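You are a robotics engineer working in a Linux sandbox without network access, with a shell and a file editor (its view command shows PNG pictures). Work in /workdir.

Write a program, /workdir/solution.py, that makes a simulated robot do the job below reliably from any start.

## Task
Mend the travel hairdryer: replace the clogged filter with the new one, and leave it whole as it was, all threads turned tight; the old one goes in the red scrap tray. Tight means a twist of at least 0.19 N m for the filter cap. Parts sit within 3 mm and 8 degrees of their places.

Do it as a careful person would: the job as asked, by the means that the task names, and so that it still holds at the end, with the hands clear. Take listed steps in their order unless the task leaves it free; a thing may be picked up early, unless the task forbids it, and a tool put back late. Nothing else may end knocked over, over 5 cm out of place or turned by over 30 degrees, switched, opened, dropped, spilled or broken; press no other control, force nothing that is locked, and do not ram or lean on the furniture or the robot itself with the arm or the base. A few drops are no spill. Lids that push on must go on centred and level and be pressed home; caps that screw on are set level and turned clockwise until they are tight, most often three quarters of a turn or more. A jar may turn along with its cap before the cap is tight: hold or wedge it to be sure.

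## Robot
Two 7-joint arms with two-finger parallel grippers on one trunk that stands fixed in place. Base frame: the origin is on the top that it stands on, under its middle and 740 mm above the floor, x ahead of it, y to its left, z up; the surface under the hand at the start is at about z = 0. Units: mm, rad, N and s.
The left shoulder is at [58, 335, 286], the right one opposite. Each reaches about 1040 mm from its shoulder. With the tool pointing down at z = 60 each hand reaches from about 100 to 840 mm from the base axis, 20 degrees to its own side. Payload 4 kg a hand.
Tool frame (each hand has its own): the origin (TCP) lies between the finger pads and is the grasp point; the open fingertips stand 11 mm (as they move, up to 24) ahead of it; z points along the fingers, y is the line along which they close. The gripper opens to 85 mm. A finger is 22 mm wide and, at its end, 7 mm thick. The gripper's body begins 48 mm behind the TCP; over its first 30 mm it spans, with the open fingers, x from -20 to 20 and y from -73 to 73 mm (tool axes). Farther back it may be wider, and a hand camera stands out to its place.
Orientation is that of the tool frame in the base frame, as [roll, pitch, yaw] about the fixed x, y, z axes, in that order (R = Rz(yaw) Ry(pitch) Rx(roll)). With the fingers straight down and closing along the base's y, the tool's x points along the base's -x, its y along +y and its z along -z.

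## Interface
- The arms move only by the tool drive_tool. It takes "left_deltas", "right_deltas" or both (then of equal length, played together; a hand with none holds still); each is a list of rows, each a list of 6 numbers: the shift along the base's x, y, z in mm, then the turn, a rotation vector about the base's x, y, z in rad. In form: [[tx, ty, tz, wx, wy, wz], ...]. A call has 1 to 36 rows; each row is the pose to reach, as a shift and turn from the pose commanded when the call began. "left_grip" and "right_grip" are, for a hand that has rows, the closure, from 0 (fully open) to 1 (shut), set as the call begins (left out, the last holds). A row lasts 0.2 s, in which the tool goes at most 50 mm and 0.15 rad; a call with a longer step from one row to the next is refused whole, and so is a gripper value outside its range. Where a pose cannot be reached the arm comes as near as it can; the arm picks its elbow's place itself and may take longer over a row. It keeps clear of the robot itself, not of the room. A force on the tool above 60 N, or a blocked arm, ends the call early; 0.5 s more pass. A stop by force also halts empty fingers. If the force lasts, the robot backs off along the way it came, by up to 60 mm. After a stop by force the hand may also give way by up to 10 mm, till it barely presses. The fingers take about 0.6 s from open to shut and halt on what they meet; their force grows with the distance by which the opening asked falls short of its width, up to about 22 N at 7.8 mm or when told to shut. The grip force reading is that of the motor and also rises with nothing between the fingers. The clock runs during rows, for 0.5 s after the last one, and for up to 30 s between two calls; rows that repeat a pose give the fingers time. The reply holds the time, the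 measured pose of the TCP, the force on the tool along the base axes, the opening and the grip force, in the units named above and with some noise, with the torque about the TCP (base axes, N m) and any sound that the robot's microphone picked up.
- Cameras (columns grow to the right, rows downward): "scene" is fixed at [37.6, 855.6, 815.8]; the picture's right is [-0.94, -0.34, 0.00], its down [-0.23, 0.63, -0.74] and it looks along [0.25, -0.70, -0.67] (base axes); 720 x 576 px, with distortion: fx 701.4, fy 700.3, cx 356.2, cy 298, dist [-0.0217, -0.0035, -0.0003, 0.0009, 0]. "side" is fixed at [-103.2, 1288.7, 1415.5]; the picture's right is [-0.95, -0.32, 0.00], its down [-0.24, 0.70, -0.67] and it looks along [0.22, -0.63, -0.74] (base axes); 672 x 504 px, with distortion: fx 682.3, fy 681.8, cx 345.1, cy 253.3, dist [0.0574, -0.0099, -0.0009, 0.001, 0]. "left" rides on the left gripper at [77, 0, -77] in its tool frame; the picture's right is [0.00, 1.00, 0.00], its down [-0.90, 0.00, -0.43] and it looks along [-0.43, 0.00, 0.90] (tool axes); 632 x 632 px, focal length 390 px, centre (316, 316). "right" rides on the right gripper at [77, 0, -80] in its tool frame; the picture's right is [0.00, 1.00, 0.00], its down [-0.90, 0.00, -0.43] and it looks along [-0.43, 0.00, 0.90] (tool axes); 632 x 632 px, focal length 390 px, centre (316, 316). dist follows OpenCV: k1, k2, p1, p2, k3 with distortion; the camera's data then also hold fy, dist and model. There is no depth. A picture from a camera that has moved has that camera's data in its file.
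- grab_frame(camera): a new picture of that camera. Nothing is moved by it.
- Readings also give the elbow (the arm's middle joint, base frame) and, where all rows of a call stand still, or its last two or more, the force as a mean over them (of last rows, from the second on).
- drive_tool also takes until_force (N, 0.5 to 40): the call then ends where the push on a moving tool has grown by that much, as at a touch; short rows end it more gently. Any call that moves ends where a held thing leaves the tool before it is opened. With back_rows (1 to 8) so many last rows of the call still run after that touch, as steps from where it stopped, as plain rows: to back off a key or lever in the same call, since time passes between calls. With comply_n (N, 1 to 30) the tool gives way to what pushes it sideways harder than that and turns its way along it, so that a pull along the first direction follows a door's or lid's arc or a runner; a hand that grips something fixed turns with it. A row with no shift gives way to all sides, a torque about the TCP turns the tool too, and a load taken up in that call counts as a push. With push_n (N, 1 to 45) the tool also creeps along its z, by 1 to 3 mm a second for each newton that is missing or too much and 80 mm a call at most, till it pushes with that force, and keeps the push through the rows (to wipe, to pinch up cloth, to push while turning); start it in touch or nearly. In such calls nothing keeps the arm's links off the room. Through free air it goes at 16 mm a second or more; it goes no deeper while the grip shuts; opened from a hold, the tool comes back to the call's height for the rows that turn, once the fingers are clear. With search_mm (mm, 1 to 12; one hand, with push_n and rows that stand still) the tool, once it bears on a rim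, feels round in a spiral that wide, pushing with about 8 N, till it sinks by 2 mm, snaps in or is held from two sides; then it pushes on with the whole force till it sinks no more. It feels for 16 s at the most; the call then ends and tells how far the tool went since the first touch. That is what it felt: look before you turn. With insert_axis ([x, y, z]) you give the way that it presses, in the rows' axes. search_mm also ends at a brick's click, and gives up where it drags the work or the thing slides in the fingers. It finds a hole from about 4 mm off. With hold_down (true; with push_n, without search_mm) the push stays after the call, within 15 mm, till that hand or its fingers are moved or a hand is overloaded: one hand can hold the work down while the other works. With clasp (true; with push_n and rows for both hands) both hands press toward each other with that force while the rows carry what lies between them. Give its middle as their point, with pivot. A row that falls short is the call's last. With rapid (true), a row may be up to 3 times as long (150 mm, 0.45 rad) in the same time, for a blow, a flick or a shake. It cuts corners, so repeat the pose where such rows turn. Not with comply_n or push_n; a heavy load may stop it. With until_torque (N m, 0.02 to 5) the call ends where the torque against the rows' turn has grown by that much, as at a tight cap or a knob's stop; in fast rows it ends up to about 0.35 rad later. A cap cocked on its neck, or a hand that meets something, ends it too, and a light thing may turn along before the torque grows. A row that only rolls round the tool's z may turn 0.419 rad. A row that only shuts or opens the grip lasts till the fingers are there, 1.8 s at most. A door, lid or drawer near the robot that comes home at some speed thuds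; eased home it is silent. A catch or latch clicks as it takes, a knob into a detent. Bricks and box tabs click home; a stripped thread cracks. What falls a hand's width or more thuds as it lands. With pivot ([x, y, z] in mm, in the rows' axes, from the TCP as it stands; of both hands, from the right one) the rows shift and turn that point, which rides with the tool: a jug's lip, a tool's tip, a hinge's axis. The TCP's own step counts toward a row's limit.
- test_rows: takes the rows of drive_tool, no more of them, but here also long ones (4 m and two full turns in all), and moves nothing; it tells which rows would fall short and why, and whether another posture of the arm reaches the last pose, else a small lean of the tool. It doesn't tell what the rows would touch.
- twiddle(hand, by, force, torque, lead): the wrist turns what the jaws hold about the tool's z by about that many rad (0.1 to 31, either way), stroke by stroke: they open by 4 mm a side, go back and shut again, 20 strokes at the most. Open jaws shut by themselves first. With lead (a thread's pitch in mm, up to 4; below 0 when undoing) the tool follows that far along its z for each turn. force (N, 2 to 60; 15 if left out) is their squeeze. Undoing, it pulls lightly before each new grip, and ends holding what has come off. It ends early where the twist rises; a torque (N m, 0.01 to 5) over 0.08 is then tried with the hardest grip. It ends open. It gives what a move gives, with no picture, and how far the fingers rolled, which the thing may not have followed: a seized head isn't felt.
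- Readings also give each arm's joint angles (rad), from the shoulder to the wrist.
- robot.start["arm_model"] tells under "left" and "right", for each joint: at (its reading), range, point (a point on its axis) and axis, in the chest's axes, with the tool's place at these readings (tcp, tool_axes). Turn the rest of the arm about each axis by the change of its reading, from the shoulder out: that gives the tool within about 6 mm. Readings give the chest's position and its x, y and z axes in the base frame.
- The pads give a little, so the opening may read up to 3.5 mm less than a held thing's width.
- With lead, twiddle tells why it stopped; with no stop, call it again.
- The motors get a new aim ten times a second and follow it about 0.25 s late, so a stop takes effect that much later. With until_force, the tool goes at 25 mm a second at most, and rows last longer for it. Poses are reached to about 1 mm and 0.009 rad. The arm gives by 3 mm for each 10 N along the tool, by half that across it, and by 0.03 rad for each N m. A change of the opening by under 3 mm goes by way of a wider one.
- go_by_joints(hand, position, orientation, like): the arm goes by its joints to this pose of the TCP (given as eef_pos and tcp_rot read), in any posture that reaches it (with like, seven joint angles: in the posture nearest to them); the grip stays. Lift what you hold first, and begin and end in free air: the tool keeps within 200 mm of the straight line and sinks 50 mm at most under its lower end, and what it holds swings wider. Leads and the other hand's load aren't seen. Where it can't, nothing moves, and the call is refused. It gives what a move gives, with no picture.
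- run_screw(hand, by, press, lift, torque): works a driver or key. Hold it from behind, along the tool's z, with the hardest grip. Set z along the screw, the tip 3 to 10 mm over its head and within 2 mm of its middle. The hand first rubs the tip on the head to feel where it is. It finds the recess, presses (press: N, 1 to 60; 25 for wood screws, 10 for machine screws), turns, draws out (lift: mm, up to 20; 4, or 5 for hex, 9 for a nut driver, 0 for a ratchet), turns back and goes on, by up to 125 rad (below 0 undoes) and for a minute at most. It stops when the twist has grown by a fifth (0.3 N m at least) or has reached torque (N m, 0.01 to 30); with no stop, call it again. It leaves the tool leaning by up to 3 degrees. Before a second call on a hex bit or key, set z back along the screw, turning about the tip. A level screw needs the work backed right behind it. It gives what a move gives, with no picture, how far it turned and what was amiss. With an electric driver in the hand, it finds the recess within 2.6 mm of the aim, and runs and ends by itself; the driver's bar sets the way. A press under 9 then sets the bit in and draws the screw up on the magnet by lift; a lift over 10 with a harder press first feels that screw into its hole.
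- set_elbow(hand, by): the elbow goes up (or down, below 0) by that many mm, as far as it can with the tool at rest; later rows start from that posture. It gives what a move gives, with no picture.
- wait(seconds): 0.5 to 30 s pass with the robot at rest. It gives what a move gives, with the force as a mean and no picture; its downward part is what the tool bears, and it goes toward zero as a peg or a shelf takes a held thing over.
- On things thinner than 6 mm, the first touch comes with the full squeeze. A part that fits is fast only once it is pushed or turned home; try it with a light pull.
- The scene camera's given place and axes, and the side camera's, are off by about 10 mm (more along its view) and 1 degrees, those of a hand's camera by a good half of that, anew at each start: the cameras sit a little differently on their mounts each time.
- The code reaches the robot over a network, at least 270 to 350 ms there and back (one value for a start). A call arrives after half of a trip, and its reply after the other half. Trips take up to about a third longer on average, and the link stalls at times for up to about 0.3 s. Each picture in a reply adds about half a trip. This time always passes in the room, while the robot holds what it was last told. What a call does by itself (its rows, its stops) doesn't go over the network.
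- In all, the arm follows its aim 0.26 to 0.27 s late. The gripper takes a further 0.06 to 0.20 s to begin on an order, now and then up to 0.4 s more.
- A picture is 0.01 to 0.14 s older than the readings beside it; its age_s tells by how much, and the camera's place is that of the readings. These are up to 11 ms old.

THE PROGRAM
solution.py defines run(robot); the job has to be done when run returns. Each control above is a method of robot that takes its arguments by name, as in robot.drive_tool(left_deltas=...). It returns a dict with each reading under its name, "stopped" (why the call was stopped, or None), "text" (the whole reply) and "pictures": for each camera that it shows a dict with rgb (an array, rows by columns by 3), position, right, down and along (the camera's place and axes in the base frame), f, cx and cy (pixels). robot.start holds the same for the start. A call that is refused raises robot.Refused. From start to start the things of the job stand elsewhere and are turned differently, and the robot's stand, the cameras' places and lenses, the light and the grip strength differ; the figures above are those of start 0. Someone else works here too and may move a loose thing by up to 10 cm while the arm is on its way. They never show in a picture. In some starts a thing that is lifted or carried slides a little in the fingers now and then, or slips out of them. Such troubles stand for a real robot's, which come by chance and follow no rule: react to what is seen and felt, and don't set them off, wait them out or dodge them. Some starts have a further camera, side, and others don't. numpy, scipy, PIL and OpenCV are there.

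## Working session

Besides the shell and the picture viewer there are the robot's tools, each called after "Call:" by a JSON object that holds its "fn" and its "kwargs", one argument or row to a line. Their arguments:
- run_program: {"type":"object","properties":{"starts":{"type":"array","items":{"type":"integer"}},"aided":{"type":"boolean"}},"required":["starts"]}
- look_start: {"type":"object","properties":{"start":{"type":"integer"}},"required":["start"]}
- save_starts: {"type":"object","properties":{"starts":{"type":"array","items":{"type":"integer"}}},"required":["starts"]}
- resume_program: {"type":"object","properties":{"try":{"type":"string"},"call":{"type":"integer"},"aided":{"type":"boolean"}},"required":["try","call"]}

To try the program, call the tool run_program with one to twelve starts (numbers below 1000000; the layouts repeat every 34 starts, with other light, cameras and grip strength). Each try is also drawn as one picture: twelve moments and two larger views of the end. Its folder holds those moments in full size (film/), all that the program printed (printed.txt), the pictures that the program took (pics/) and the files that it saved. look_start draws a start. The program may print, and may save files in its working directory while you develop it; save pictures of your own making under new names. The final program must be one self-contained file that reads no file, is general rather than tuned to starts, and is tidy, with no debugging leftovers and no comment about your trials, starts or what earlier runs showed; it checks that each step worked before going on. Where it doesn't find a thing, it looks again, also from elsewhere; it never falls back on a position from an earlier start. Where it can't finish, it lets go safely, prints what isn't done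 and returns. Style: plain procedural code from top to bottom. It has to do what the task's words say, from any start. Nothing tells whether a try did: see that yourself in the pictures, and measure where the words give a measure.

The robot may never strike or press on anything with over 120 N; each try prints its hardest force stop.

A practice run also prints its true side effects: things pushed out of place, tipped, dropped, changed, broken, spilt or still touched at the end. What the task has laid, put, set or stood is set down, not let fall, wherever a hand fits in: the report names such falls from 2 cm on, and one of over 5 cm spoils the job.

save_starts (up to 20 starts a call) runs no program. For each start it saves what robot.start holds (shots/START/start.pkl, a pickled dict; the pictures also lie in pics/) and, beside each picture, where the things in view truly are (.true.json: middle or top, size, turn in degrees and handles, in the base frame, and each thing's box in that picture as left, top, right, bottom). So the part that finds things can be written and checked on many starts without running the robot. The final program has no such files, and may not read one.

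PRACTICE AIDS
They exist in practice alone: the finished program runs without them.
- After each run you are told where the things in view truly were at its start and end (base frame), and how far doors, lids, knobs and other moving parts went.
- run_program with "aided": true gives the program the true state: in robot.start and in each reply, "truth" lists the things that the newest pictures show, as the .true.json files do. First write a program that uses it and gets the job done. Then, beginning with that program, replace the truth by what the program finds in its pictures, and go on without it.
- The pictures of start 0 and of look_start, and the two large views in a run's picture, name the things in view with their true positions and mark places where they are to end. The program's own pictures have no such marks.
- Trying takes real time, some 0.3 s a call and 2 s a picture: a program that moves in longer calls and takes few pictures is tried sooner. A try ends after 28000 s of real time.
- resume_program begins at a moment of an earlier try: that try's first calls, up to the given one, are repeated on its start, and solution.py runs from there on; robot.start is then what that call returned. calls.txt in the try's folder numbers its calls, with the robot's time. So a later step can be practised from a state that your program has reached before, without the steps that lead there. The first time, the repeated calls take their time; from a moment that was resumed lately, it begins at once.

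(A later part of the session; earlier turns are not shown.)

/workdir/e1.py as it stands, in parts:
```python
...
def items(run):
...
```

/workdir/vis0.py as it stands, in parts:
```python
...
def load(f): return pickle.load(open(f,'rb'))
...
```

```bash
cd /workdir && cat devtail.py && ls && ls runs
```

```text
# ---- development logging (not part of the final program)
_run, _measure, _calibrate = run, measure, calibrate
np.set_printoptions(precision=1, suppress=True, linewidth=200)
import sys as _sys
def _who():
    f = _sys._getframe(2); names = []
    while f and len(names) < 3:
        if f.f_code.co_name not in ('drive', 'move', '<genexpr>', '<listcomp>'): names.append(f.f_code.co_name)
        f = f.f_back
    return '<'.join(names)
class _Logged:
    def __init__(s, r): s.r, s.start, s.Refused, s.n = r, r.start, r.Refused, 0
    def __getattr__(s, name):
        def call(**kw):
            s.n += 1
            r = getattr(s.r, name)(**kw)
            h = kw.get('hand') or kw.get('camera') or ('left' if 'left_deltas' in kw else 'right')
            if name == 'grab_frame': print(f"#{s.n} look {h} {_who()}")
            elif name == 'test_rows':
                if 'fall short' in r['text']: print(f"#{s.n} test", r['text'][r['text'].find('('):][:110])
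            else:
                extra = [l[:170] for l in r['text'].split('\n') if not l.startswith(('left_', 'right_', 'chest', 't:', 'truth', 'stopped')) and 'allow a turn' not in l]
                print(f"#{s.n} {r['t']:.0f}s {name[:5]} {_who()} {h[0]} p{r[h+'_eef_pos']} r{np.round(r[h+'_tcp_rot'][1:],2).tolist()} w{r[h+'_gripper_width']} q{np.round(r[h+'_joint angles'],1).tolist()}", (r['stopped'] or '')[:90], extra or '')
            return r
        return call
def measure(shot, part, guess, reach, rise):
    s = _measure(shot, part, guess, reach, rise)
    if rise: print(f"    {part.name}: level{s.level} top{s.top} score {s.score:.2f} tilt {np.degrees(s.tilt):.1f} tone {s.tone:.2f} contrast {s.contrast:.2f}")
    return s
def calibrate():
    p = _calibrate(); print('    calib', p, {h: np.r_[m[:3], np.degrees(m[3:])] for h, m in job.mount.items()}); return p
def run(robot):
    _run(_Logged(robot)); print('yaw', getattr(job, 'yaw', None), 'handle', getattr(job, 'handle', None), 'tray', job.tray)
__pycache__
aided.py
devlib.py
devtail.py
e1.py
e2.py
e3.py
e4.py
e5.py
e6.py
e7.py
e8.py
gm.py
gp.py
kin.py
mont.py
my
pics
prog.py
runs
shots
solution.py
start0
summ.py
summ2.py
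vis.py
vis0.py
003_start0
004_start0
005_start0
006_start0
007_start0
008_start0
008_start1
008_start17
009_start0
009_start11
009_start15
009_start2
009_start20
009_start22
009_start23
009_start26
009_start3
009_start4
009_start6
009_start9
```

```bash
cd /workdir && sed -n 315,520p prog.py
```

```text
        outside = np.hypot(np.maximum(beside, 0), np.maximum(above, 0))
        nearest = np.minimum(nearest, outside + np.minimum(np.maximum(beside, above), 0))
    return nearest


def in_range(hand, p, axes):
    """Whether the arm spans to this pose and to the carrying height above it."""
    return all(255 < np.linalg.norm(q - WRIST * axes[:, 2] - job.shoulder[hand]) < 715
               for q in (p, at_height(p, CARRY_Z)))


def postures(part, position_for, hands, leans):
    """Hands and tool axes with room to work on the part, best first; position_for gives the TCP."""
    points, walls, found = hand_points(2 * part.radius + 18), obstacles(skip=part), []
    for hand in hands:
        outward = bearing(job.shoulder[hand], position_for(frame(0)))
        for lean in leans:
            for roll in np.radians(np.arange(-135, 136, 15)):
                axes = frame(outward + roll, lean)
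                p = position_for(axes)
                room = clearance(p + points @ axes.T, walls).min() if in_range(hand, p, axes) else 0
                if room > 4:
                    regrasp = 30 * (hand != job.worker) + 20 * (abs(lean) > 0.01) + 20 * abs(lean)
                    camera_out = apart(p + 100 * axes[:, 0], job.axis) / 30
                    found.append((regrasp + 2 * max(0, 20 - room) + 3 * abs(roll) + camera_out, hand, axes))
    return [(hand, axes) for _, hand, axes in sorted(found, key=lambda option: option[0])]


def free_spots(part):
    """Places on bare table, among the things that stand on it, best first."""
    half, res = 400, 2.0
    bare = bare_table(job.survey, job.axis, half, res)[::5, ::5]
    x, y = np.meshgrid(*[c + np.arange(-half, half + 1, 5 * res) for c in job.axis[:2]])
    spots = np.column_stack([x.ravel(), y.ravel(), np.zeros(x.size)])
    walls = obstacles()
    ends = np.array([end[:2] for wall in walls for end in wall[:2]])
    room = np.minimum(bare.ravel(), clearance(spots, walls))
    usable = (room > part.radius + 12) & np.all((spots[:, :2] > ends.min(0)) & (spots[:, :2] < ends.max(0) + 10), axis=1)
    if job.tray:
        usable &= np.linalg.norm(spots - job.tray.middle, axis=1) > 70
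    cost = 0.1 * np.linalg.norm(spots[:, :2] - job.axis[:2], axis=1) - np.minimum(room, 75)
    return spots[usable][np.argsort(cost[usable])]


# ---------------------------------------------------------------- moving

def measured(hand):
    axes = Rotation.from_euler("xyz", job.reply[hand + "_tcp_rot"]).as_matrix()
    return np.array(job.reply[hand + "_eef_pos"], float), axes


def holds(hand, part):
    return abs(job.reply[hand + "_gripper_width"] - 2 * part.radius) < 5


def rows_to(hand, poses):
    p0, axes0 = job.aim[hand]
    rows = [np.r_[p - p0, Rotation.from_matrix(axes @ axes0.T).as_rotvec()].tolist() for p, axes in poses]
    return {hand + "_deltas": rows}


def drive(hand, poses, opening=None, **options):
    """Play the poses and tell whether the hand arrived; losing what it holds is a setback."""
    if opening is not None:
        options[hand + "_grip"] = float(np.clip(1 - opening / 85, 0, 1))
    for first in range(0, len(poses), 36):
        batch = poses[first:first + 36]
        job.reply = job.robot.drive_tool(**rows_to(hand, batch), **options)
        (p, axes), (goal, goal_axes) = measured(hand), batch[-1]
        arrived = (not job.reply["stopped"] and np.linalg.norm(p - goal) < 6
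                   and Rotation.from_matrix(axes @ goal_axes.T).magnitude() < 0.03)
        job.aim[hand] = batch[-1] if arrived else (p, axes)
        if job.held and not holds(job.held.hand, job.held.part):
            name, job.held = job.held.part.name, None
            raise Setback(f"the {name} has left the fingers")
        if not arrived:
            return False
    return True


def line(start, p, step=40.0):
    """Poses in a straight line from the start pose to p."""
    n = max(1, int(np.ceil(np.linalg.norm(p - start[0]) / step)))
    return [(start[0] + (p - start[0]) * (i + 1) / n, start[1]) for i in range(n)]


def move(hand, p, step=40.0, opening=None):
    if not drive(hand, line(job.aim[hand], p, step), opening):
        raise Setback(f"the {hand} hand did not get to {np.round(p)}")


def rise(hand, z, opening=None):
    """Go straight up to z, as far as the arm can."""
    p = job.aim[hand][0]
    drive(hand, line(job.aim[hand], at_height(p, max(z, p[2])), 30.0), opening)


def set_opening(hand, opening):
    drive(hand, [job.aim[hand]] * 4, opening)


def route(hand, p, axes):
    """Poses up to the carrying height and on to p, in an arc about the nearest arm base."""
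    p0, axes0 = job.aim[hand]
    start = at_height(p0, max(p0[2], min(p[2], CARRY_Z)))
    poses = line(job.aim[hand], start) if start[2] > p0[2] + 2 else []
    own = job.shoulder[hand]
    pivot = min(job.shoulder.values(), key=lambda s: min(apart(s, p0), apart(s, p)))
    (yaw0, lean0), (yaw, lean) = yaw_and_lean(axes0), yaw_and_lean(axes)
    wrist = job.sense[hand] * job.reply[hand + "_joint angles"][6]
    roll0 = wrist + wrap(yaw0 - bearing(own, p0) - wrist)
    a = np.array([bearing(pivot, p0), apart(pivot, p0), start[2], roll0, lean0])
    b = np.array([bearing(pivot, p), apart(pivot, p), p[2], wrap(yaw - bearing(own, p)), lean])
    last = (start, axes0)
    for share in np.linspace(0, 1, 201)[1:]:
        angle, radius, z, roll, tip = a + (b - a) * share
        q = at_height(pivot + radius * unit(angle), z)
        pose = (q, frame(bearing(own, q) + roll, tip))
        turn = Rotation.from_matrix(pose[1] @ last[1].T).magnitude()
        if share == 1 or turn > 0.11 or np.linalg.norm(q - last[0]) > 36:
            poses.append(pose)
            last = pose
    return poses


def can_reach(hand, poses):
    sparse = poses[::-int(np.ceil(len(poses) / 36))][::-1]
    return "fall short" not in job.robot.test_rows(**rows_to(hand, sparse))["text"]


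def perch(hand, azimuth, radius=260.0):
    """A pose high over the table, at an azimuth counted toward the arm's own side."""
    shoulder = job.shoulder[hand]
    yaw = np.radians(azimuth) * np.sign(shoulder[1])
    return at_height(shoulder + radius * unit(yaw), SURVEY_Z), frame(yaw)


def unwind(hand):
    """Bring the arm back into its plain elbow-up posture, high over the table."""
    rise(hand, LOOK_Z)
    shoulder = job.shoulder[hand]
    yaw = bearing(shoulder, job.aim[hand][0])
    p = perch(hand, np.degrees(yaw) * np.sign(shoulder[1]), 320.0)[0]
    job.reply = job.robot.go_by_joints(hand=hand, position=p.tolist(), orientation=[np.pi, 0.0, float(yaw)],
                                       like=[float(job.sense[hand] * yaw), 0.0, 0.0, 1.55, 0.0, 1.6, 0.0])
    job.aim[hand] = measured(hand)


def travel(hand, p, axes, opening=None):
    if not drive(hand, route(hand, p, axes), opening):
        unwind(hand)
        if not drive(hand, route(hand, p, axes), opening):
            raise Setback(f"the {hand} hand did not get to {np.round(p)}")


def use(hand):
    """Get the other hand out of this one's way."""
    other = HANDS[hand == "left"]
    beside_work = job.axis is not None and job.axis[1] * job.shoulder[other][1] > 0
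    p, axes = perch(other, 90 if beside_work else 0)
    if np.linalg.norm(job.aim[other][0] - p) > 20:
        travel(other, p, axes)


def hover(part, position_for, hands, leans, opening=None):
    """Bring a hand over its work in a posture that can go straight down; return it, or None."""
    options = postures(part, position_for, hands, leans)[:16]
    for unwound in (False, True):
        if options and unwound:
            unwind(options[0][0])
        for hand, axes in options:
            use(hand)
            p = position_for(axes)
            above = at_height(p, CARRY_Z)
            if (can_reach(hand, route(hand, above, axes) + line((above, axes), p))
                    and drive(hand, route(hand, above, axes), opening)):
                return hand
    return None


def home_in(hand, p):
    """Come down on p in short steps, steering out the arm's own error on the way."""
    for height in (7.0, 4.5, 2.5, 1.2, 0.5, 0.0):
        error = p - measured(hand)[0]
        if height < 3 and np.linalg.norm(error[:2]) < 0.35:
            break
        move(hand, at_height(job.aim[hand][0] + 0.8 * error, p[2] + height))


def touch(hand, z, step=2.0):
    """Sink gently toward z and tell whether something was met on the way."""
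    drive(hand, line(job.aim[hand], at_height(job.aim[hand][0], z), step), until_force=4)
    return bool(job.reply["stopped"])


def twiddle(hand, **options):
    """Turn the cap until the robot tells a reason to stop, and return that reason."""
    for _ in range(3):
        job.reply = job.robot.twiddle(hand=hand, force=25, **options)
        job.aim[hand] = measured(hand)
        if job.reply["stopped"]:
            break
    return str(job.reply["stopped"])


# ---------------------------------------------------------------- looking for things
```

```bash
cd /workdir && cat prog.py devtail.py > solution.py && python3 -c "import solution"
```

```text
(no output)
```

Call:
{"fn": "run_program", "kwargs": {
  "starts": [0,3]
}}

```text
start 0: the program ran to its end; ended at 588 s after 326 calls; force stops 0; side effects: none; picture: runs/010_start0/film.png
truly, at the start (base frame, mm): new filter middle [302.0, 376.0, 11.0], turned -34.0 degrees; filter cap middle [203.0, 303.0, 151.0], turned 0.0 degrees; clogged filter middle [203.0, 303.0, 149.0], turned 0.0 degrees; scrap tray top [225.0, 138.0, 4.0], turned -98.0 degrees; long pin row middle [265.0, -17.0, 14.0], turned -94.0 degrees; dryer leaflet middle [566.0, 179.0, 133.0], turned -95.0 degrees; long pin row middle [265.0, -62.0, 14.0], turned -90.0 degrees; short pin row middle [265.0, -107.0, 14.0], turned -86.0 degrees; red scrap tray middle [225.0, 138.0, 13.0], turned -98.0 degrees; travel dryer middle [268.0, 303.0, 77.0], turned 0.0 degrees; long pin row middle [182.0, -37.0, 14.0], turned -94.0 degrees; long pin row middle [265.0, -152.0, 14.0], turned -94.0 degrees; short pin row middle [265.0, -197.0, 14.0], turned -90.0 degrees; brush body middle [182.0, -197.0, 7.0], turned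 -90.0 degrees; hairbrush leaflet middle [581.0, -267.0, 133.0], turned -90.0 degrees; long pin row middle [265.0, -242.0, 14.0], turned -86.0 degrees
truly, at the end (base frame, mm): new filter middle [358.0, 190.0, 11.0], turned -123.0 degrees; filter cap middle [91.0, 195.0, 16.0], turned 101.0 degrees; clogged filter middle [225.0, 139.0, 15.0], turned 104.0 degrees; scrap tray top [225.0, 138.0, 4.0], turned -98.0 degrees; travel dryer middle [269.0, 304.0, 77.0], turned 1.0 degrees; dryer leaflet middle [566.0, 179.0, 133.0], turned -95.0 degrees; red scrap tray middle [225.0, 138.0, 13.0], turned -98.0 degrees; long pin row middle [265.0, -17.0, 14.0], turned -94.0 degrees; long pin row middle [265.0, -62.0, 14.0], turned -90.0 degrees; long pin row middle [182.0, -37.0, 14.0], turned -94.0 degrees; short pin row middle [265.0, -107.0, 14.0], turned -86.0 degrees

#310 560s drive home_in<pick_up<bring_over_neck r p[363.6, 189.2, 47.7] r[-0.0, 0.79] w57.0 q[1.0, 0.9, -0.1, 1.2, 0.1, 1.0, -0.3]  
#311 561s drive home_in<pick_up<bring_over_neck r p[363.5, 189.3, 46.7] r[-0.0, 0.79] w57.0 q[1.0, 1.0, -0.1, 1.2, 0.1, 1.0, -0.3]  
#312 563s drive touch<pick_up<bring_over_neck r p[363.4, 188.7, 31.2] r[-0.0, 0.79] w57.0 q[1.0, 1.0, -0.1, 1.2, 0.1, 0.9, -0.3]  
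#313 565s drive set_opening<pick_up<bring_over_neck r p[363.4, 188.9, 31.4] r[-0.0, 0.79] w37.8 q[1.0, 1.0, -0.1, 1.2, 0.1, 0.9, -0.3]  
#314 567s drive pick_up<bring_over_neck<fit_new_filter r p[363.3, 189.0, 55.9] r[-0.0, 0.79] w37.8 q[1.0, 0.9, -0.1, 1.2, 0.1, 1.0, -0.3]  
#315 569s drive rise<pick_up<bring_over_neck r p[362.1, 187.1, 222.0] r[-0.0, 0.79] w37.8 q[1.0, 0.8, -0.1, 1.0, 0.1, 1.4, -0.3]  
#316 571s drive travel<bring_over_neck<fit_new_filter r p[198.0, 291.2, 259.4] r[0.0, 0.76] w37.8 q[1.3, 0.9, -0.1, 0.6, 0.1, 1.6, -0.6]  
#317 look right look<bring_over_neck<fit_new_filter
    new filter: level[204.3 291.9 249.4] top[199.9 287.  241.2] score 1.41 tilt 0.8 tone 1.43 contrast 1.09
#319 574s drive hover<set_aside<top_in_hand r p[359.2, 191.2, 219.9] r[-0.0, 0.79] w37.8 q[1.0, 0.8, -0.1, 1.0, 0.1, 1.4, -0.3]  
#320 576s drive set_down<set_aside<top_in_hand r p[358.9, 191.9, 68.2] r[-0.0, 0.79] w37.8 q[1.0, 0.9, -0.1, 1.2, 0.1, 1.0, -0.3]  
#321 580s drive touch<set_down<set_aside r p[359.5, 191.6, 38.5] r[-0.0, 0.79] w37.8 q[1.0, 1.0, -0.1, 1.2, 0.1, 1.0, -0.3] stopped in row 17 (right hand): the force on the tool changed by as much as was asked; the 
#322 582s drive set_opening<release<set_down r p[359.5, 191.7, 38.4] r[-0.0, 0.79] w51.3 q[1.0, 1.0, -0.1, 1.2, 0.1, 1.0, -0.3]  
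#323 584s drive release<set_down<set_aside r p[359.4, 190.1, 80.1] r[-0.0, 0.79] w51.3 q[1.0, 0.9, -0.1, 1.2, 0.1, 1.0, -0.3]  
#324 586s drive rise<release<set_down r p[358.8, 191.2, 219.6] r[-0.0, 0.79] w51.3 q[1.0, 0.8, -0.1, 1.0, 0.1, 1.4, -0.3]  
Setback: the new filter has shifted in the fingers
#325 587s drive rise<clear_away<insist l p[59.6, 587.8, 401.3] r[0.0, 1.57] w85.2 q[-0.8, -0.2, 0.7, 1.7, 0.1, 1.6, -0.2]  
#326 588s drive rise<clear_away<insist r p[359.7, 191.5, 301.9] r[-0.0, 0.79] w85.2 q[1.0, 0.8, -0.1, 0.8, 0.1, 1.6, -0.3]  
Not done: fit the new filter
Not done: screw the cap on tight
yaw 0.7539799120463249 handle 6.2482787221397 tray namespace(middle=array([224.9, 140. ,   4. ]), yaw=np.float64(1.4448836683526043), misfit=np.float64(2.4656838533414884))

start 3: the program ran to its end; ended at 393 s after 150 calls; force stops 0; side effects: none; picture: runs/010_start3/film.png
truly, at the start (base frame, mm): new filter middle [39.0, 584.0, 11.0], turned 145.0 degrees; filter cap middle [153.0, 553.0, 151.0], turned 0.0 degrees; clogged filter middle [153.0, 553.0, 149.0], turned 0.0 degrees; scrap tray top [207.0, 389.0, 4.0], turned -149.0 degrees; travel dryer middle [218.0, 553.0, 77.0], turned 0.0 degrees; hairbrush leaflet middle [531.0, -17.0, 133.0], turned -90.0 degrees; short pin row middle [215.0, 53.0, 14.0], turned -90.0 degrees; long pin row middle [215.0, 98.0, 14.0], turned -94.0 degrees; long pin row middle [215.0, 8.0, 14.0], turned -86.0 degrees; short pin row middle [215.0, 143.0, 14.0], turned -86.0 degrees; long pin row middle [215.0, 188.0, 14.0], turned -90.0 degrees; long pin row middle [215.0, 233.0, 14.0], turned -94.0 degrees; brush grip middle [213.0, -85.0, 9.0], turned -85.0 degrees; brush body middle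 [132.0, 53.0, 7.0], turned -90.0 degrees; peg block middle [207.0, -192.0, 10.0], turned -90.0 degrees
truly, at the end (base frame, mm): new filter middle [154.0, 552.0, 149.0], turned 127.0 degrees; filter cap middle [154.0, 552.0, 151.0], turned 121.0 degrees; clogged filter middle [204.0, 396.0, 15.0], turned 52.0 degrees; scrap tray top [207.0, 389.0, 4.0], turned -149.0 degrees; travel dryer middle [219.0, 553.0, 77.0], turned 1.0 degrees; red scrap tray middle [207.0, 389.0, 13.0], turned -149.0 degrees; dryer leaflet middle [490.0, 441.0, 133.0], turned -91.0 degrees; peg block middle [207.0, -192.0, 10.0], turned -90.0 degrees; long pin row middle [215.0, 233.0, 14.0], turned -94.0 degrees
 552.6, 191.8] r[0.0, 1.18] w56.8 q[0.7, -0.7, 1.2, 2.3, 0.7, 1.2, -1.1]  
#136 look left look<bring_over_neck<screw_cap_on
    cap: level[155.3 552.1 196.8] top[155.6 552.9 197.5] score 1.38 tilt 0.3 tone 0.12 contrast 0.67
#137 303s drive home_in<lower_on_neck<screw_cap_on l p[154.2, 554.3, 179.6] r[0.0, 1.18] w56.8 q[0.7, -0.7, 1.3, 2.3, 0.8, 1.2, -1.1]  
#138 304s drive home_in<lower_on_neck<screw_cap_on l p[155.6, 553.3, 176.7] r[0.0, 1.18] w56.8 q[0.8, -0.7, 1.3, 2.3, 0.8, 1.2, -1.1]  
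#139 305s drive home_in<lower_on_neck<screw_cap_on l p[153.9, 553.0, 174.6] r[0.0, 1.18] w56.8 q[0.8, -0.7, 1.3, 2.3, 0.8, 1.2, -1.1]  
#140 306s drive home_in<lower_on_neck<screw_cap_on l p[155.1, 554.1, 173.1] r[0.0, 1.18] w56.8 q[0.8, -0.7, 1.3, 2.3, 0.8, 1.2, -1.1]  
#141 307s drive home_in<lower_on_neck<screw_cap_on l p[154.3, 553.3, 171.3] r[0.0, 1.18] w56.8 q[0.8, -0.7, 1.3, 2.3, 0.8, 1.2, -1.1]  
#142 308s drive home_in<lower_on_neck<screw_cap_on l p[155.1, 553.0, 171.3] r[0.0, 1.18] w56.8 q[0.8, -0.7, 1.3, 2.3, 0.8, 1.2, -1.1]  
#143 310s drive touch<lower_on_neck<screw_cap_on l p[155.4, 552.9, 169.8] r[0.0, 1.18] w56.8 q[0.8, -0.7, 1.3, 2.3, 0.8, 1.2, -1.1] stopped in row 4 (left hand): the force on the tool changed by as much as was asked; the c 
#144 374s twidd twiddle<screw_cap_on<insist l p[152.3, 555.4, 167.3] r[0.0, -1.45] w71.1 q[0.9, -1.0, 1.2, 2.3, 0.9, 1.4, 1.3]  ['fingers rolled: 15.184', 'strokes: 6']
#145 386s twidd twiddle<screw_cap_on<insist l p[153.7, 556.5, 168.1] r[0.0, -1.58] w71.3 q[0.9, -1.0, 1.2, 2.3, 0.9, 1.4, 1.4] the twist at the wrist rose to the torque asked for ['fingers rolled: 0.035', 'strokes: 2']
#146 388s drive set_opening<screw_cap_on<insist l p[153.7, 556.5, 168.1] r[-0.0, -1.58] w85.1 q[0.9, -1.0, 1.2, 2.3, 0.9, 1.4, 1.4]  
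#147 390s drive rise<screw_cap_on<insist l p[152.5, 557.5, 221.0] r[0.0, -1.58] w85.1 q[0.8, -0.9, 1.1, 2.2, 0.8, 1.5, 1.5]  
#148 look left look<check_seated<screw_cap_on
    cap: level[153.8 550.6 170.5] top[153.8 553.  166.5] score 1.06 tilt 0.4 tone 0.27 contrast 0.91
Done: screw the cap on tight
#149 392s drive rise<clear_away<insist l p[151.6, 558.7, 300.3] r[0.0, -1.58] w85.1 q[0.8, -0.8, 0.9, 2.0, 0.6, 1.7, 1.6]  
#150 393s drive rise<clear_away<insist r p[319.4, -329.7, 399.5] r[-0.0, 0.0] w85.2 q[-0.2, -0.1, -0.2, 1.7, -0.0, 1.6, 0.0]  
yaw 1.1743624583231416 handle 0.0 tray namespace(middle=array([206.3, 390.1,   4. ]), yaw=np.float64(0.5383744926687629), misfit=np.float64(5.369164030820485))
```

```bash
cd /workdir && grep -n "Setback\|Done\|new filter:\|calib\|cap:\|clogged filter:\|well" runs/010_start0/printed.txt | cut -c1-260 | head -90
```

```text
10:    calib {'cap at the start': array([199.9, 305.4, 166.4]), 'new filter at the start': array([295.9, 376.3,  22. ])} {'left': array([-3.3,  8.1, -4.4, -0.3,  0.1,  0.5]), 'right': array([ 0.,  0., -0., -0., -0., -0.])}
13:    cap: level[209.  301.8 166.4] top[208.8 301.5 165.5] score 1.21 tilt 0.2 tone 0.47 contrast 0.68
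16:    cap: level[202.4 297.9 166.4] top[202.1 298.  165.9] score 1.40 tilt 0.5 tone 0.22 contrast 0.68
19:    cap: level[206.  308.5 166.4] top[206.2 308.2 165.7] score 1.40 tilt 0.9 tone 0.22 contrast 0.78
22:    cap: level[208.2 303.5 166.4] top[208.  303.1 165.8] score 1.52 tilt 0.8 tone 0.38 contrast 0.55
23:    calib {'cap at the start': array([202.7, 303.8, 166.5]), 'new filter at the start': array([300.4, 375. ,  22. ])} {'left': array([ -2.3,   3.3, -11.9,  -0.5,   0.1,   1. ]), 'right': array([-4.1,  1.5,  0.5, -0.4, -0.4, -0.1])}
24:Done: find the dryer, the new filter and the tray
27:    cap: level[202.4 303.5 166.5] top[202.4 303.4 166.3] score 1.43 tilt 0.5 tone 0.49 contrast 0.73
30:    cap: level[202.5 303.8 166.3] top[202.4 303.7 166.2] score 1.54 tilt 0.1 tone 0.37 contrast 0.62
47:Done: take the cap off
50:    clogged filter: level[204.6 303.  160. ] top[204.7 303.1 160.3] score 2.09 tilt 0.5 tone 0.64 contrast 0.53
53:    clogged filter: level[204.6 303.2 160.3] top[204.6 303.2 160.3] score 2.04 tilt 0.6 tone 0.64 contrast 0.52
74:    clogged filter: level[224.7 140.6  26. ] top[224.2 140.9  28.1] score 2.02 tilt 0.8 tone 0.70 contrast 0.57
75:Done: put the clogged filter in the tray
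79:    new filter: level[303.7 377.   22. ] top[303.4 375.9  18.2] score 1.74 tilt 1.6 tone 1.60 contrast 0.97
80:    calib {'new filter at the start': array([299.9, 378.5,  22. ])} {'left': array([ -6.5,   3.1, -11.7,  -0.6,   0.4,   0.1]), 'right': array([ 0., -0., -0., -0.,  0.,  0.])}
83:    new filter: level[300.3 378.9  18.1] top[300.4 379.   18.3] score 2.03 tilt 0.5 tone 1.68 contrast 0.99
84:    calib {'new filter at the start': array([301. , 377.7,  22. ])} {'left': array([ -5.1,   7.1, -14.5,  -0.1,   0.3,   0.4]), 'right': array([ 0., -0., -0., -0., -0.,  0.])}
97:Setback: the new filter has to be taken again from straight above
105:    new filter: level[359.3 193.5  22. ] top[359.4 193.6  22.8] score 1.75 tilt 0.3 tone 1.87 contrast 0.99
108:    new filter: level[357.3 194.   22.8] top[356.6 193.4  21.2] score 1.96 tilt 0.3 tone 1.98 contrast 0.98
121:    new filter: level[193.5 289.9 250.2] top[193.1 289.5 249.6] score 1.40 tilt 0.4 tone 1.22 contrast 1.07
128:Setback: the new filter has shifted in the fingers
135:    new filter: level[357.4 191.4  22. ] top[357.5 191.5  22.6] score 1.78 tilt 0.0 tone 1.86 contrast 0.98
138:    new filter: level[355.1 191.6  22.6] top[354.5 190.9  21.1] score 1.94 tilt 0.2 tone 1.99 contrast 0.98
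151:    new filter: level[194.8 293.5 250.6] top[193.7 292.3 248.7] score 1.41 tilt 0.4 tone 1.17 contrast 1.00
158:Setback: the new filter has shifted in the fingers
164:    new filter: level[358.3 190.6  22. ] top[358.4 190.7  22.5] score 1.77 tilt 0.7 tone 1.85 contrast 0.99
167:    new filter: level[356.4 190.8  22.5] top[355.9 190.2  21.2] score 1.97 tilt 0.4 tone 1.99 contrast 0.98
180:    new filter: level[194.4 291.3 249. ] top[194.2 291.2 248.8] score 1.35 tilt 0.2 tone 1.09 contrast 0.99
187:Setback: the new filter has shifted in the fingers
193:    new filter: level[358.  192.5  22. ] top[358.2 192.7  22.8] score 1.76 tilt 0.2 tone 1.86 contrast 0.98
196:    new filter: level[356.2 192.9  22.8] top[355.6 192.3  21.5] score 1.98 tilt 0.4 tone 1.96 contrast 0.98
206:    new filter: level[196.3 292.  250.9] top[194.4 290.  247.7] score 1.44 tilt 0.1 tone 1.23 contrast 1.05
213:Setback: the new filter has shifted in the fingers
219:    new filter: level[359.2 191.3  22. ] top[359.3 191.5  23. ] score 1.75 tilt 0.5 tone 1.85 contrast 0.97
222:    new filter: level[357.3 191.6  23. ] top[356.5 190.8  21.2] score 1.96 tilt 0.3 tone 2.00 contrast 0.98
233:    new filter: level[193.7 289.4 250.1] top[193.5 289.1 249.7] score 1.42 tilt 0.4 tone 1.13 contrast 1.02
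240:Setback: the new filter has shifted in the fingers
246:    new filter: level[358.3 190.8  22. ] top[358.5 191.   22.9] score 1.77 tilt 0.3 tone 1.86 contrast 0.99
249:    new filter: level[356.8 191.1  22.9] top[356.  190.3  21.1] score 1.95 tilt 0.3 tone 1.96 contrast 0.98
262:    new filter: level[194.9 288.4 247.5] top[194.7 288.3 247.2] score 1.46 tilt 0.6 tone 1.19 contrast 1.04
269:Setback: the new filter has shifted in the fingers
275:    new filter: level[357.8 190.8  22. ] top[358.  191.1  23.2] score 1.74 tilt 0.1 tone 1.85 contrast 0.98
278:    new filter: level[356.1 191.2  23.2] top[355.3 190.4  21.2] score 1.96 tilt 0.1 tone 1.99 contrast 0.98
291:    new filter: level[194.1 290.8 248.7] top[194.1 290.9 248.8] score 1.46 tilt 0.5 tone 1.16 contrast 1.05
292:    empty well: level[209.5 301.4 137.2] top[209.4 301.3 136.6] score 1.70 tilt 1.4 tone 0.70 contrast 1.22
295:    new filter: level[210.5 302.2 188.3] top[210.1 301.8 187.6] score 1.53 tilt 0.1 tone 1.02 contrast 0.88
302:Setback: the new filter has shifted in the fingers
308:    new filter: level[365.4 189.3  22. ] top[365.5 189.5  22.9] score 1.76 tilt 0.4 tone 1.84 contrast 0.99
311:    new filter: level[363.6 189.5  22.9] top[362.9 188.8  21.3] score 1.96 tilt 0.3 tone 1.98 contrast 0.98
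324:    new filter: level[201.6 288.4 250.3] top[201.2 287.9 249.5] score 1.36 tilt 0.3 tone 1.03 contrast 0.98
331:Setback: the new filter has shifted in the fingers
337:    new filter: level[365.6 189.6  22. ] top[365.8 189.8  23. ] score 1.75 tilt 0.2 tone 1.83 contrast 0.98
340:    new filter: level[363.9 190.   23. ] top[363.2 189.3  21.4] score 1.94 tilt 0.2 tone 1.97 contrast 0.98
352:    new filter: level[204.3 291.9 249.4] top[199.9 287.  241.2] score 1.41 tilt 0.8 tone 1.43 contrast 1.09
359:Setback: the new filter has shifted in the fingers
```

View /workdir/runs/010_start3/film.png

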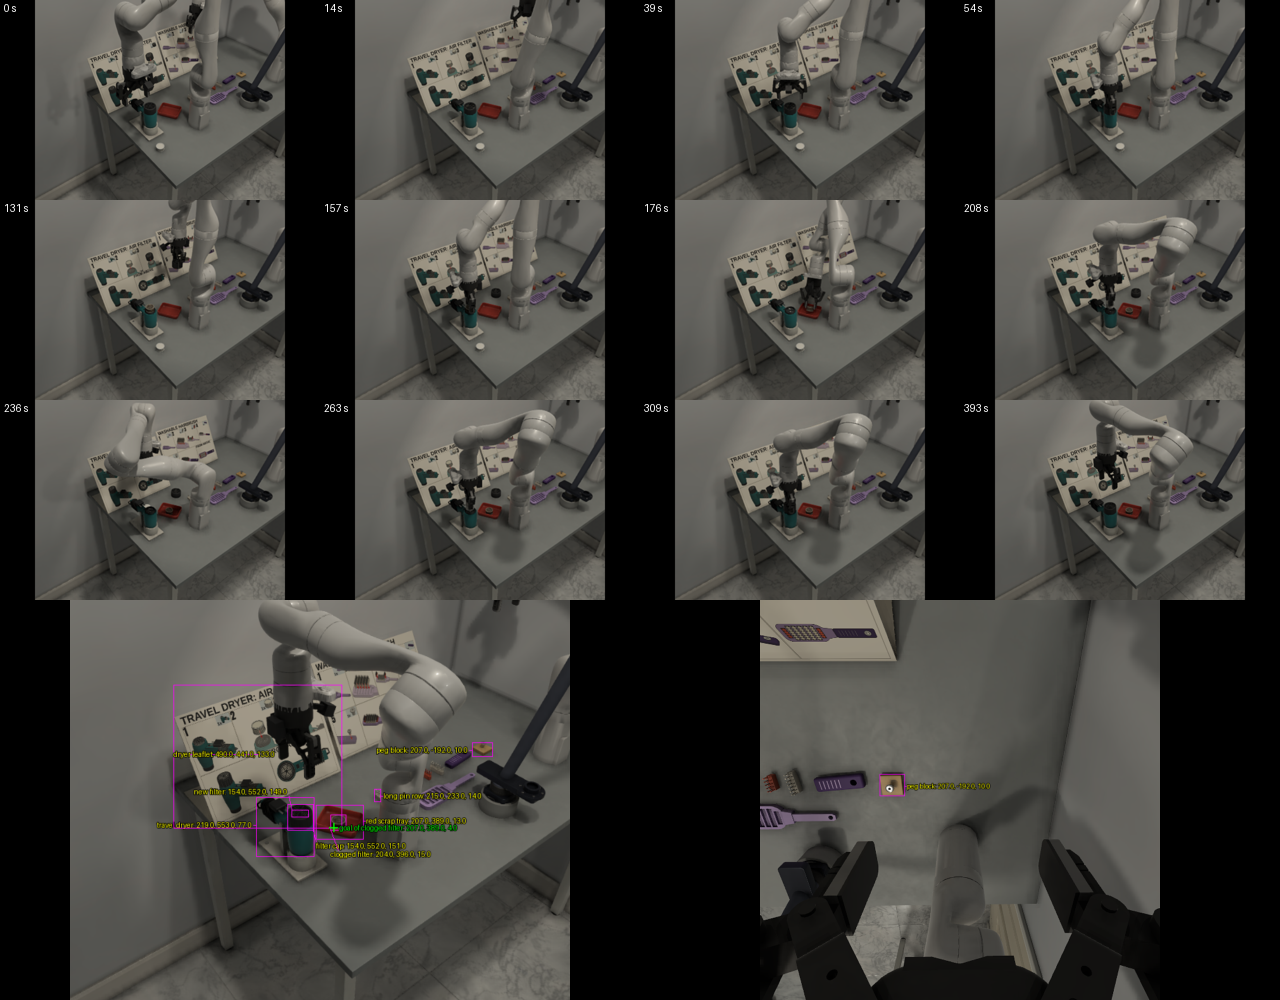

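```bash
cd /workdir && python3 -c "
import pickle,numpy as np,glob
np.set_printoptions(precision=2,suppress=True)
for f in sorted(glob.glob('runs/009_*/mount.pk')):
    m=pickle.load(open(f,'rb')); print(f, m if not isinstance(m,dict) else {k:(np.r_[v[:3],np.degrees(v[3:])] if hasattr(v,'shape') else v) for k,v in m.items()})
"; sed -n 76,100p runs/010_start0/printed.txt | cut -c1-250; ls runs/010_start0 runs/010_start0/pics | head -40
```

```text
runs/009_start0/mount.pk {'left': array([ -1.27,   3.77, -14.55,  -0.57,  -0.13,   0.09]), 'right': array([-3.68,  1.15,  0.49, -0.48, -0.52, -0.12])}
runs/009_start11/mount.pk {'left': array([-0.56,  4.05, 15.29,  0.53, -0.36, -0.06]), 'right': array([-3.13,  0.9 , -0.38,  0.62, -0.05,  0.07])}
runs/009_start15/mount.pk {'left': array([-6.48, -2.07, -5.18, -0.06,  0.01,  0.07]), 'right': array([-0.,  0.,  0.,  0., -0., -0.])}
runs/009_start2/mount.pk {'left': array([-4.35,  2.32,  8.33,  0.03, -0.18, -0.02]), 'right': array([-1.96, -0.31, -1.91, -0.14,  0.35,  0.23])}
runs/009_start20/mount.pk {'left': array([ 8.02,  2.7 ,  8.66, -0.06, -0.03,  0.53]), 'right': array([-0.48,  0.85,  9.66,  0.1 ,  0.09,  0.05])}
runs/009_start22/mount.pk {'left': array([ 2.75, -1.79, -3.38, -0.45, -0.28, -0.26]), 'right': array([ 4.8 , -1.39,  0.05, -0.17,  0.36,  0.04])}
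runs/009_start23/mount.pk {'left': array([ 1.96,  2.3 , -3.67,  0.14, -0.24,  0.44]), 'right': array([-0.,  0.,  0., -0.,  0., -0.])}
runs/009_start26/mount.pk {'left': array([ 1.27,  0.48, -1.55, -0.16, -0.04, -0.03]), 'right': array([-0.,  0., -0.,  0.,  0.,  0.])}
runs/009_start3/mount.pk {'left': array([-0.39, -7.61,  2.35, -0.2 ,  0.28,  0.07]), 'right': array([ 0.,  0., -0., -0., -0., -0.])}
runs/009_start4/mount.pk {'left': array([-1.91, -0.43,  8.42,  0.62,  0.03,  0.01]), 'right': array([-2.14,  5.62,  9.57, -0.07, -0.09,  0.02])}
runs/009_start6/mount.pk {'left': array([ 1.14, -4.47,  3.42,  0.07,  0.05, -0.17]), 'right': array([-0.,  0.,  0.,  0.,  0., -0.])}
runs/009_start9/mount.pk {'left': array([-0.63, -0.51,  1.47, -0.08, -0.01, -0.04]), 'right': array([-3.75,  3.97, -0.76, -0.59,  0.07,  0.18])}
#64 185s drive travel<use<hover r p[319.9, -330.1, 400.9] r[-0.0, 0.0] w52.0 q[0.1, -0.1, 0.1, 1.7, 0.0, 1.6, -0.0]  
#66 188s drive hover<pick_up<bring_over_neck l p[301.1, 374.5, 218.6] r[0.14, 1.23] w56.4 q[-0.2, 0.0, 0.2, 2.2, -0.1, 1.0, -0.8]  
#67 look left look<confirm<pick_up
    new filter: level[303.7 377.   22. ] top[303.4 375.9  18.2] score 1.74 tilt 1.6 tone 1.60 contrast 0.97
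    calib {'new filter at the start': array([299.9, 378.5,  22. ])} {'left': array([ -6.5,   3.1, -11.7,  -0.6,   0.4,   0.1]), 'right': array([ 0., -0., -0., -0.,  0.,  0.])}
#68 190s drive pick_up<bring_over_neck<fit_new_filter l p[300.8, 379.8, 66.2] r[0.14, 1.23] w56.4 q[-0.3, 0.4, 0.1, 2.4, -0.3, 0.4, -0.5]  
#69 look left look<confirm<pick_up
    new filter: level[300.3 378.9  18.1] top[300.4 379.   18.3] score 2.03 tilt 0.5 tone 1.68 contrast 0.99
    calib {'new filter at the start': array([301. , 377.7,  22. ])} {'left': array([ -5.1,   7.1, -14.5,  -0.1,   0.3,   0.4]), 'right': array([ 0., -0., -0., -0., -0.,  0.])}
#70 192s drive home_in<pick_up<bring_over_neck l p[302.0, 379.3, 52.8] r[0.14, 1.23] w56.4 q[-0.3, 0.5, 0.1, 2.4, -0.4, 0.4, -0.5]  
#71 193s drive home_in<pick_up<bring_over_neck l p[301.7, 380.1, 50.0] r[0.14, 1.23] w56.4 q[-0.3, 0.5, 0.1, 2.4, -0.4, 0.4, -0.5]  
#72 195s drive touch<pick_up<bring_over_neck l p[300.7, 379.6, 30.2] r[0.14, 1.23] w56.4 q[-0.3, 0.5, 0.0, 2.4, -0.4, 0.3, -0.5]  
#73 197s drive set_opening<pick_up<bring_over_neck l p[300.8, 379.6, 30.4] r[0.14, 1.23] w38.0 q[-0.3, 0.5, 0.0, 2.4, -0.4, 0.3, -0.5]  
#74 199s drive pick_up<bring_over_neck<fit_new_filter l p[301.0, 379.9, 54.8] r[0.14, 1.23] w38.0 q[-0.3, 0.5, 0.1, 2.4, -0.4, 0.4, -0.5]  
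#75 201s drive rise<pick_up<bring_over_neck l p[300.3, 378.8, 219.8] r[0.14, 1.23] w37.5 q[-0.2, 0.0, 0.2, 2.2, -0.1, 1.0, -0.8]  
#77 205s drive hover<set_aside<bring_over_neck l p[355.0, 192.5, 218.2] r[0.14, -0.44] w37.5 q[0.2, 0.3, -0.2, 1.9, 0.1, 1.1, -0.1]  
#78 207s drive set_down<set_aside<bring_over_neck l p[353.7, 193.8, 67.5] r[0.14, -0.44] w37.5 q[0.3, 0.5, -0.2, 2.1, 0.1, 0.7, -0.1]  
#79 211s drive touch<set_down<set_aside l p[354.5, 193.5, 37.9] r[0.14, -0.44] w37.5 q[0.3, 0.6, -0.2, 2.1, 0.2, 0.6, -0.2] stopped in row 16 (left hand): the force on the tool changed by as much as was asked; the  
#80 213s drive set_opening<release<set_down l p[354.4, 193.4, 37.9] r[0.14, -0.44] w51.6 q[0.3, 0.6, -0.2, 2.1, 0.2, 0.6, -0.2]  
#81 214s drive release<set_down<set_aside l p[354.1, 192.1, 78.7] r[0.14, -0.44] w51.6 q[0.3, 0.5, -0.2, 2.1, 0.1, 0.7, -0.1]  
#82 216s drive rise<release<set_down l p[354.2, 192.5, 218.9] r[0.14, -0.44] w51.6 q[0.2, 0.3, -0.2, 1.9, 0.1, 1.1, -0.1]  
Setback: the new filter has to be taken again from straight above
#83 218s drive set_opening<insist<run l p[354.2, 192.4, 218.6] r[0.14, -0.44] w63.8 q[0.2, 0.3, -0.2, 1.9, 0.1, 1.1, -0.1]  
#84 219s drive rise<insist<run l p[354.2, 192.4, 218.5] r[0.14, -0.44] w63.8 q[0.2, 0.3, -0.2, 1.9, 0.1, 1.1, -0.1]  
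#85 221s drive set_opening<insist<run r p[319.9, -329.6, 400.6] r[-0.0, 0.0] w64.1 q[0.1, -0.1, 0.1, 1.7, 0.0, 1.6, -0.0]  
runs/010_start0:
calls.txt
film
film.png
pics
printed.txt
solution.py

runs/010_start0/pics:
000_left.json
000_left.png
000_right.json
000_right.png
000_scene.json
000_scene.png
000_side.json
000_side.png
005_left.json
005_left.png
007_left.json
007_left.png
010_left.json
010_left.png
012_left.json
012_left.png
015_right.json
015_right.png
017_right.json
017_right.png
020_right.json
020_right.png
022_right.json
022_right.png
025_right.json
025_right.png
027_right.json
027_right.png
051_right.json
051_right.png
054_right.json
```

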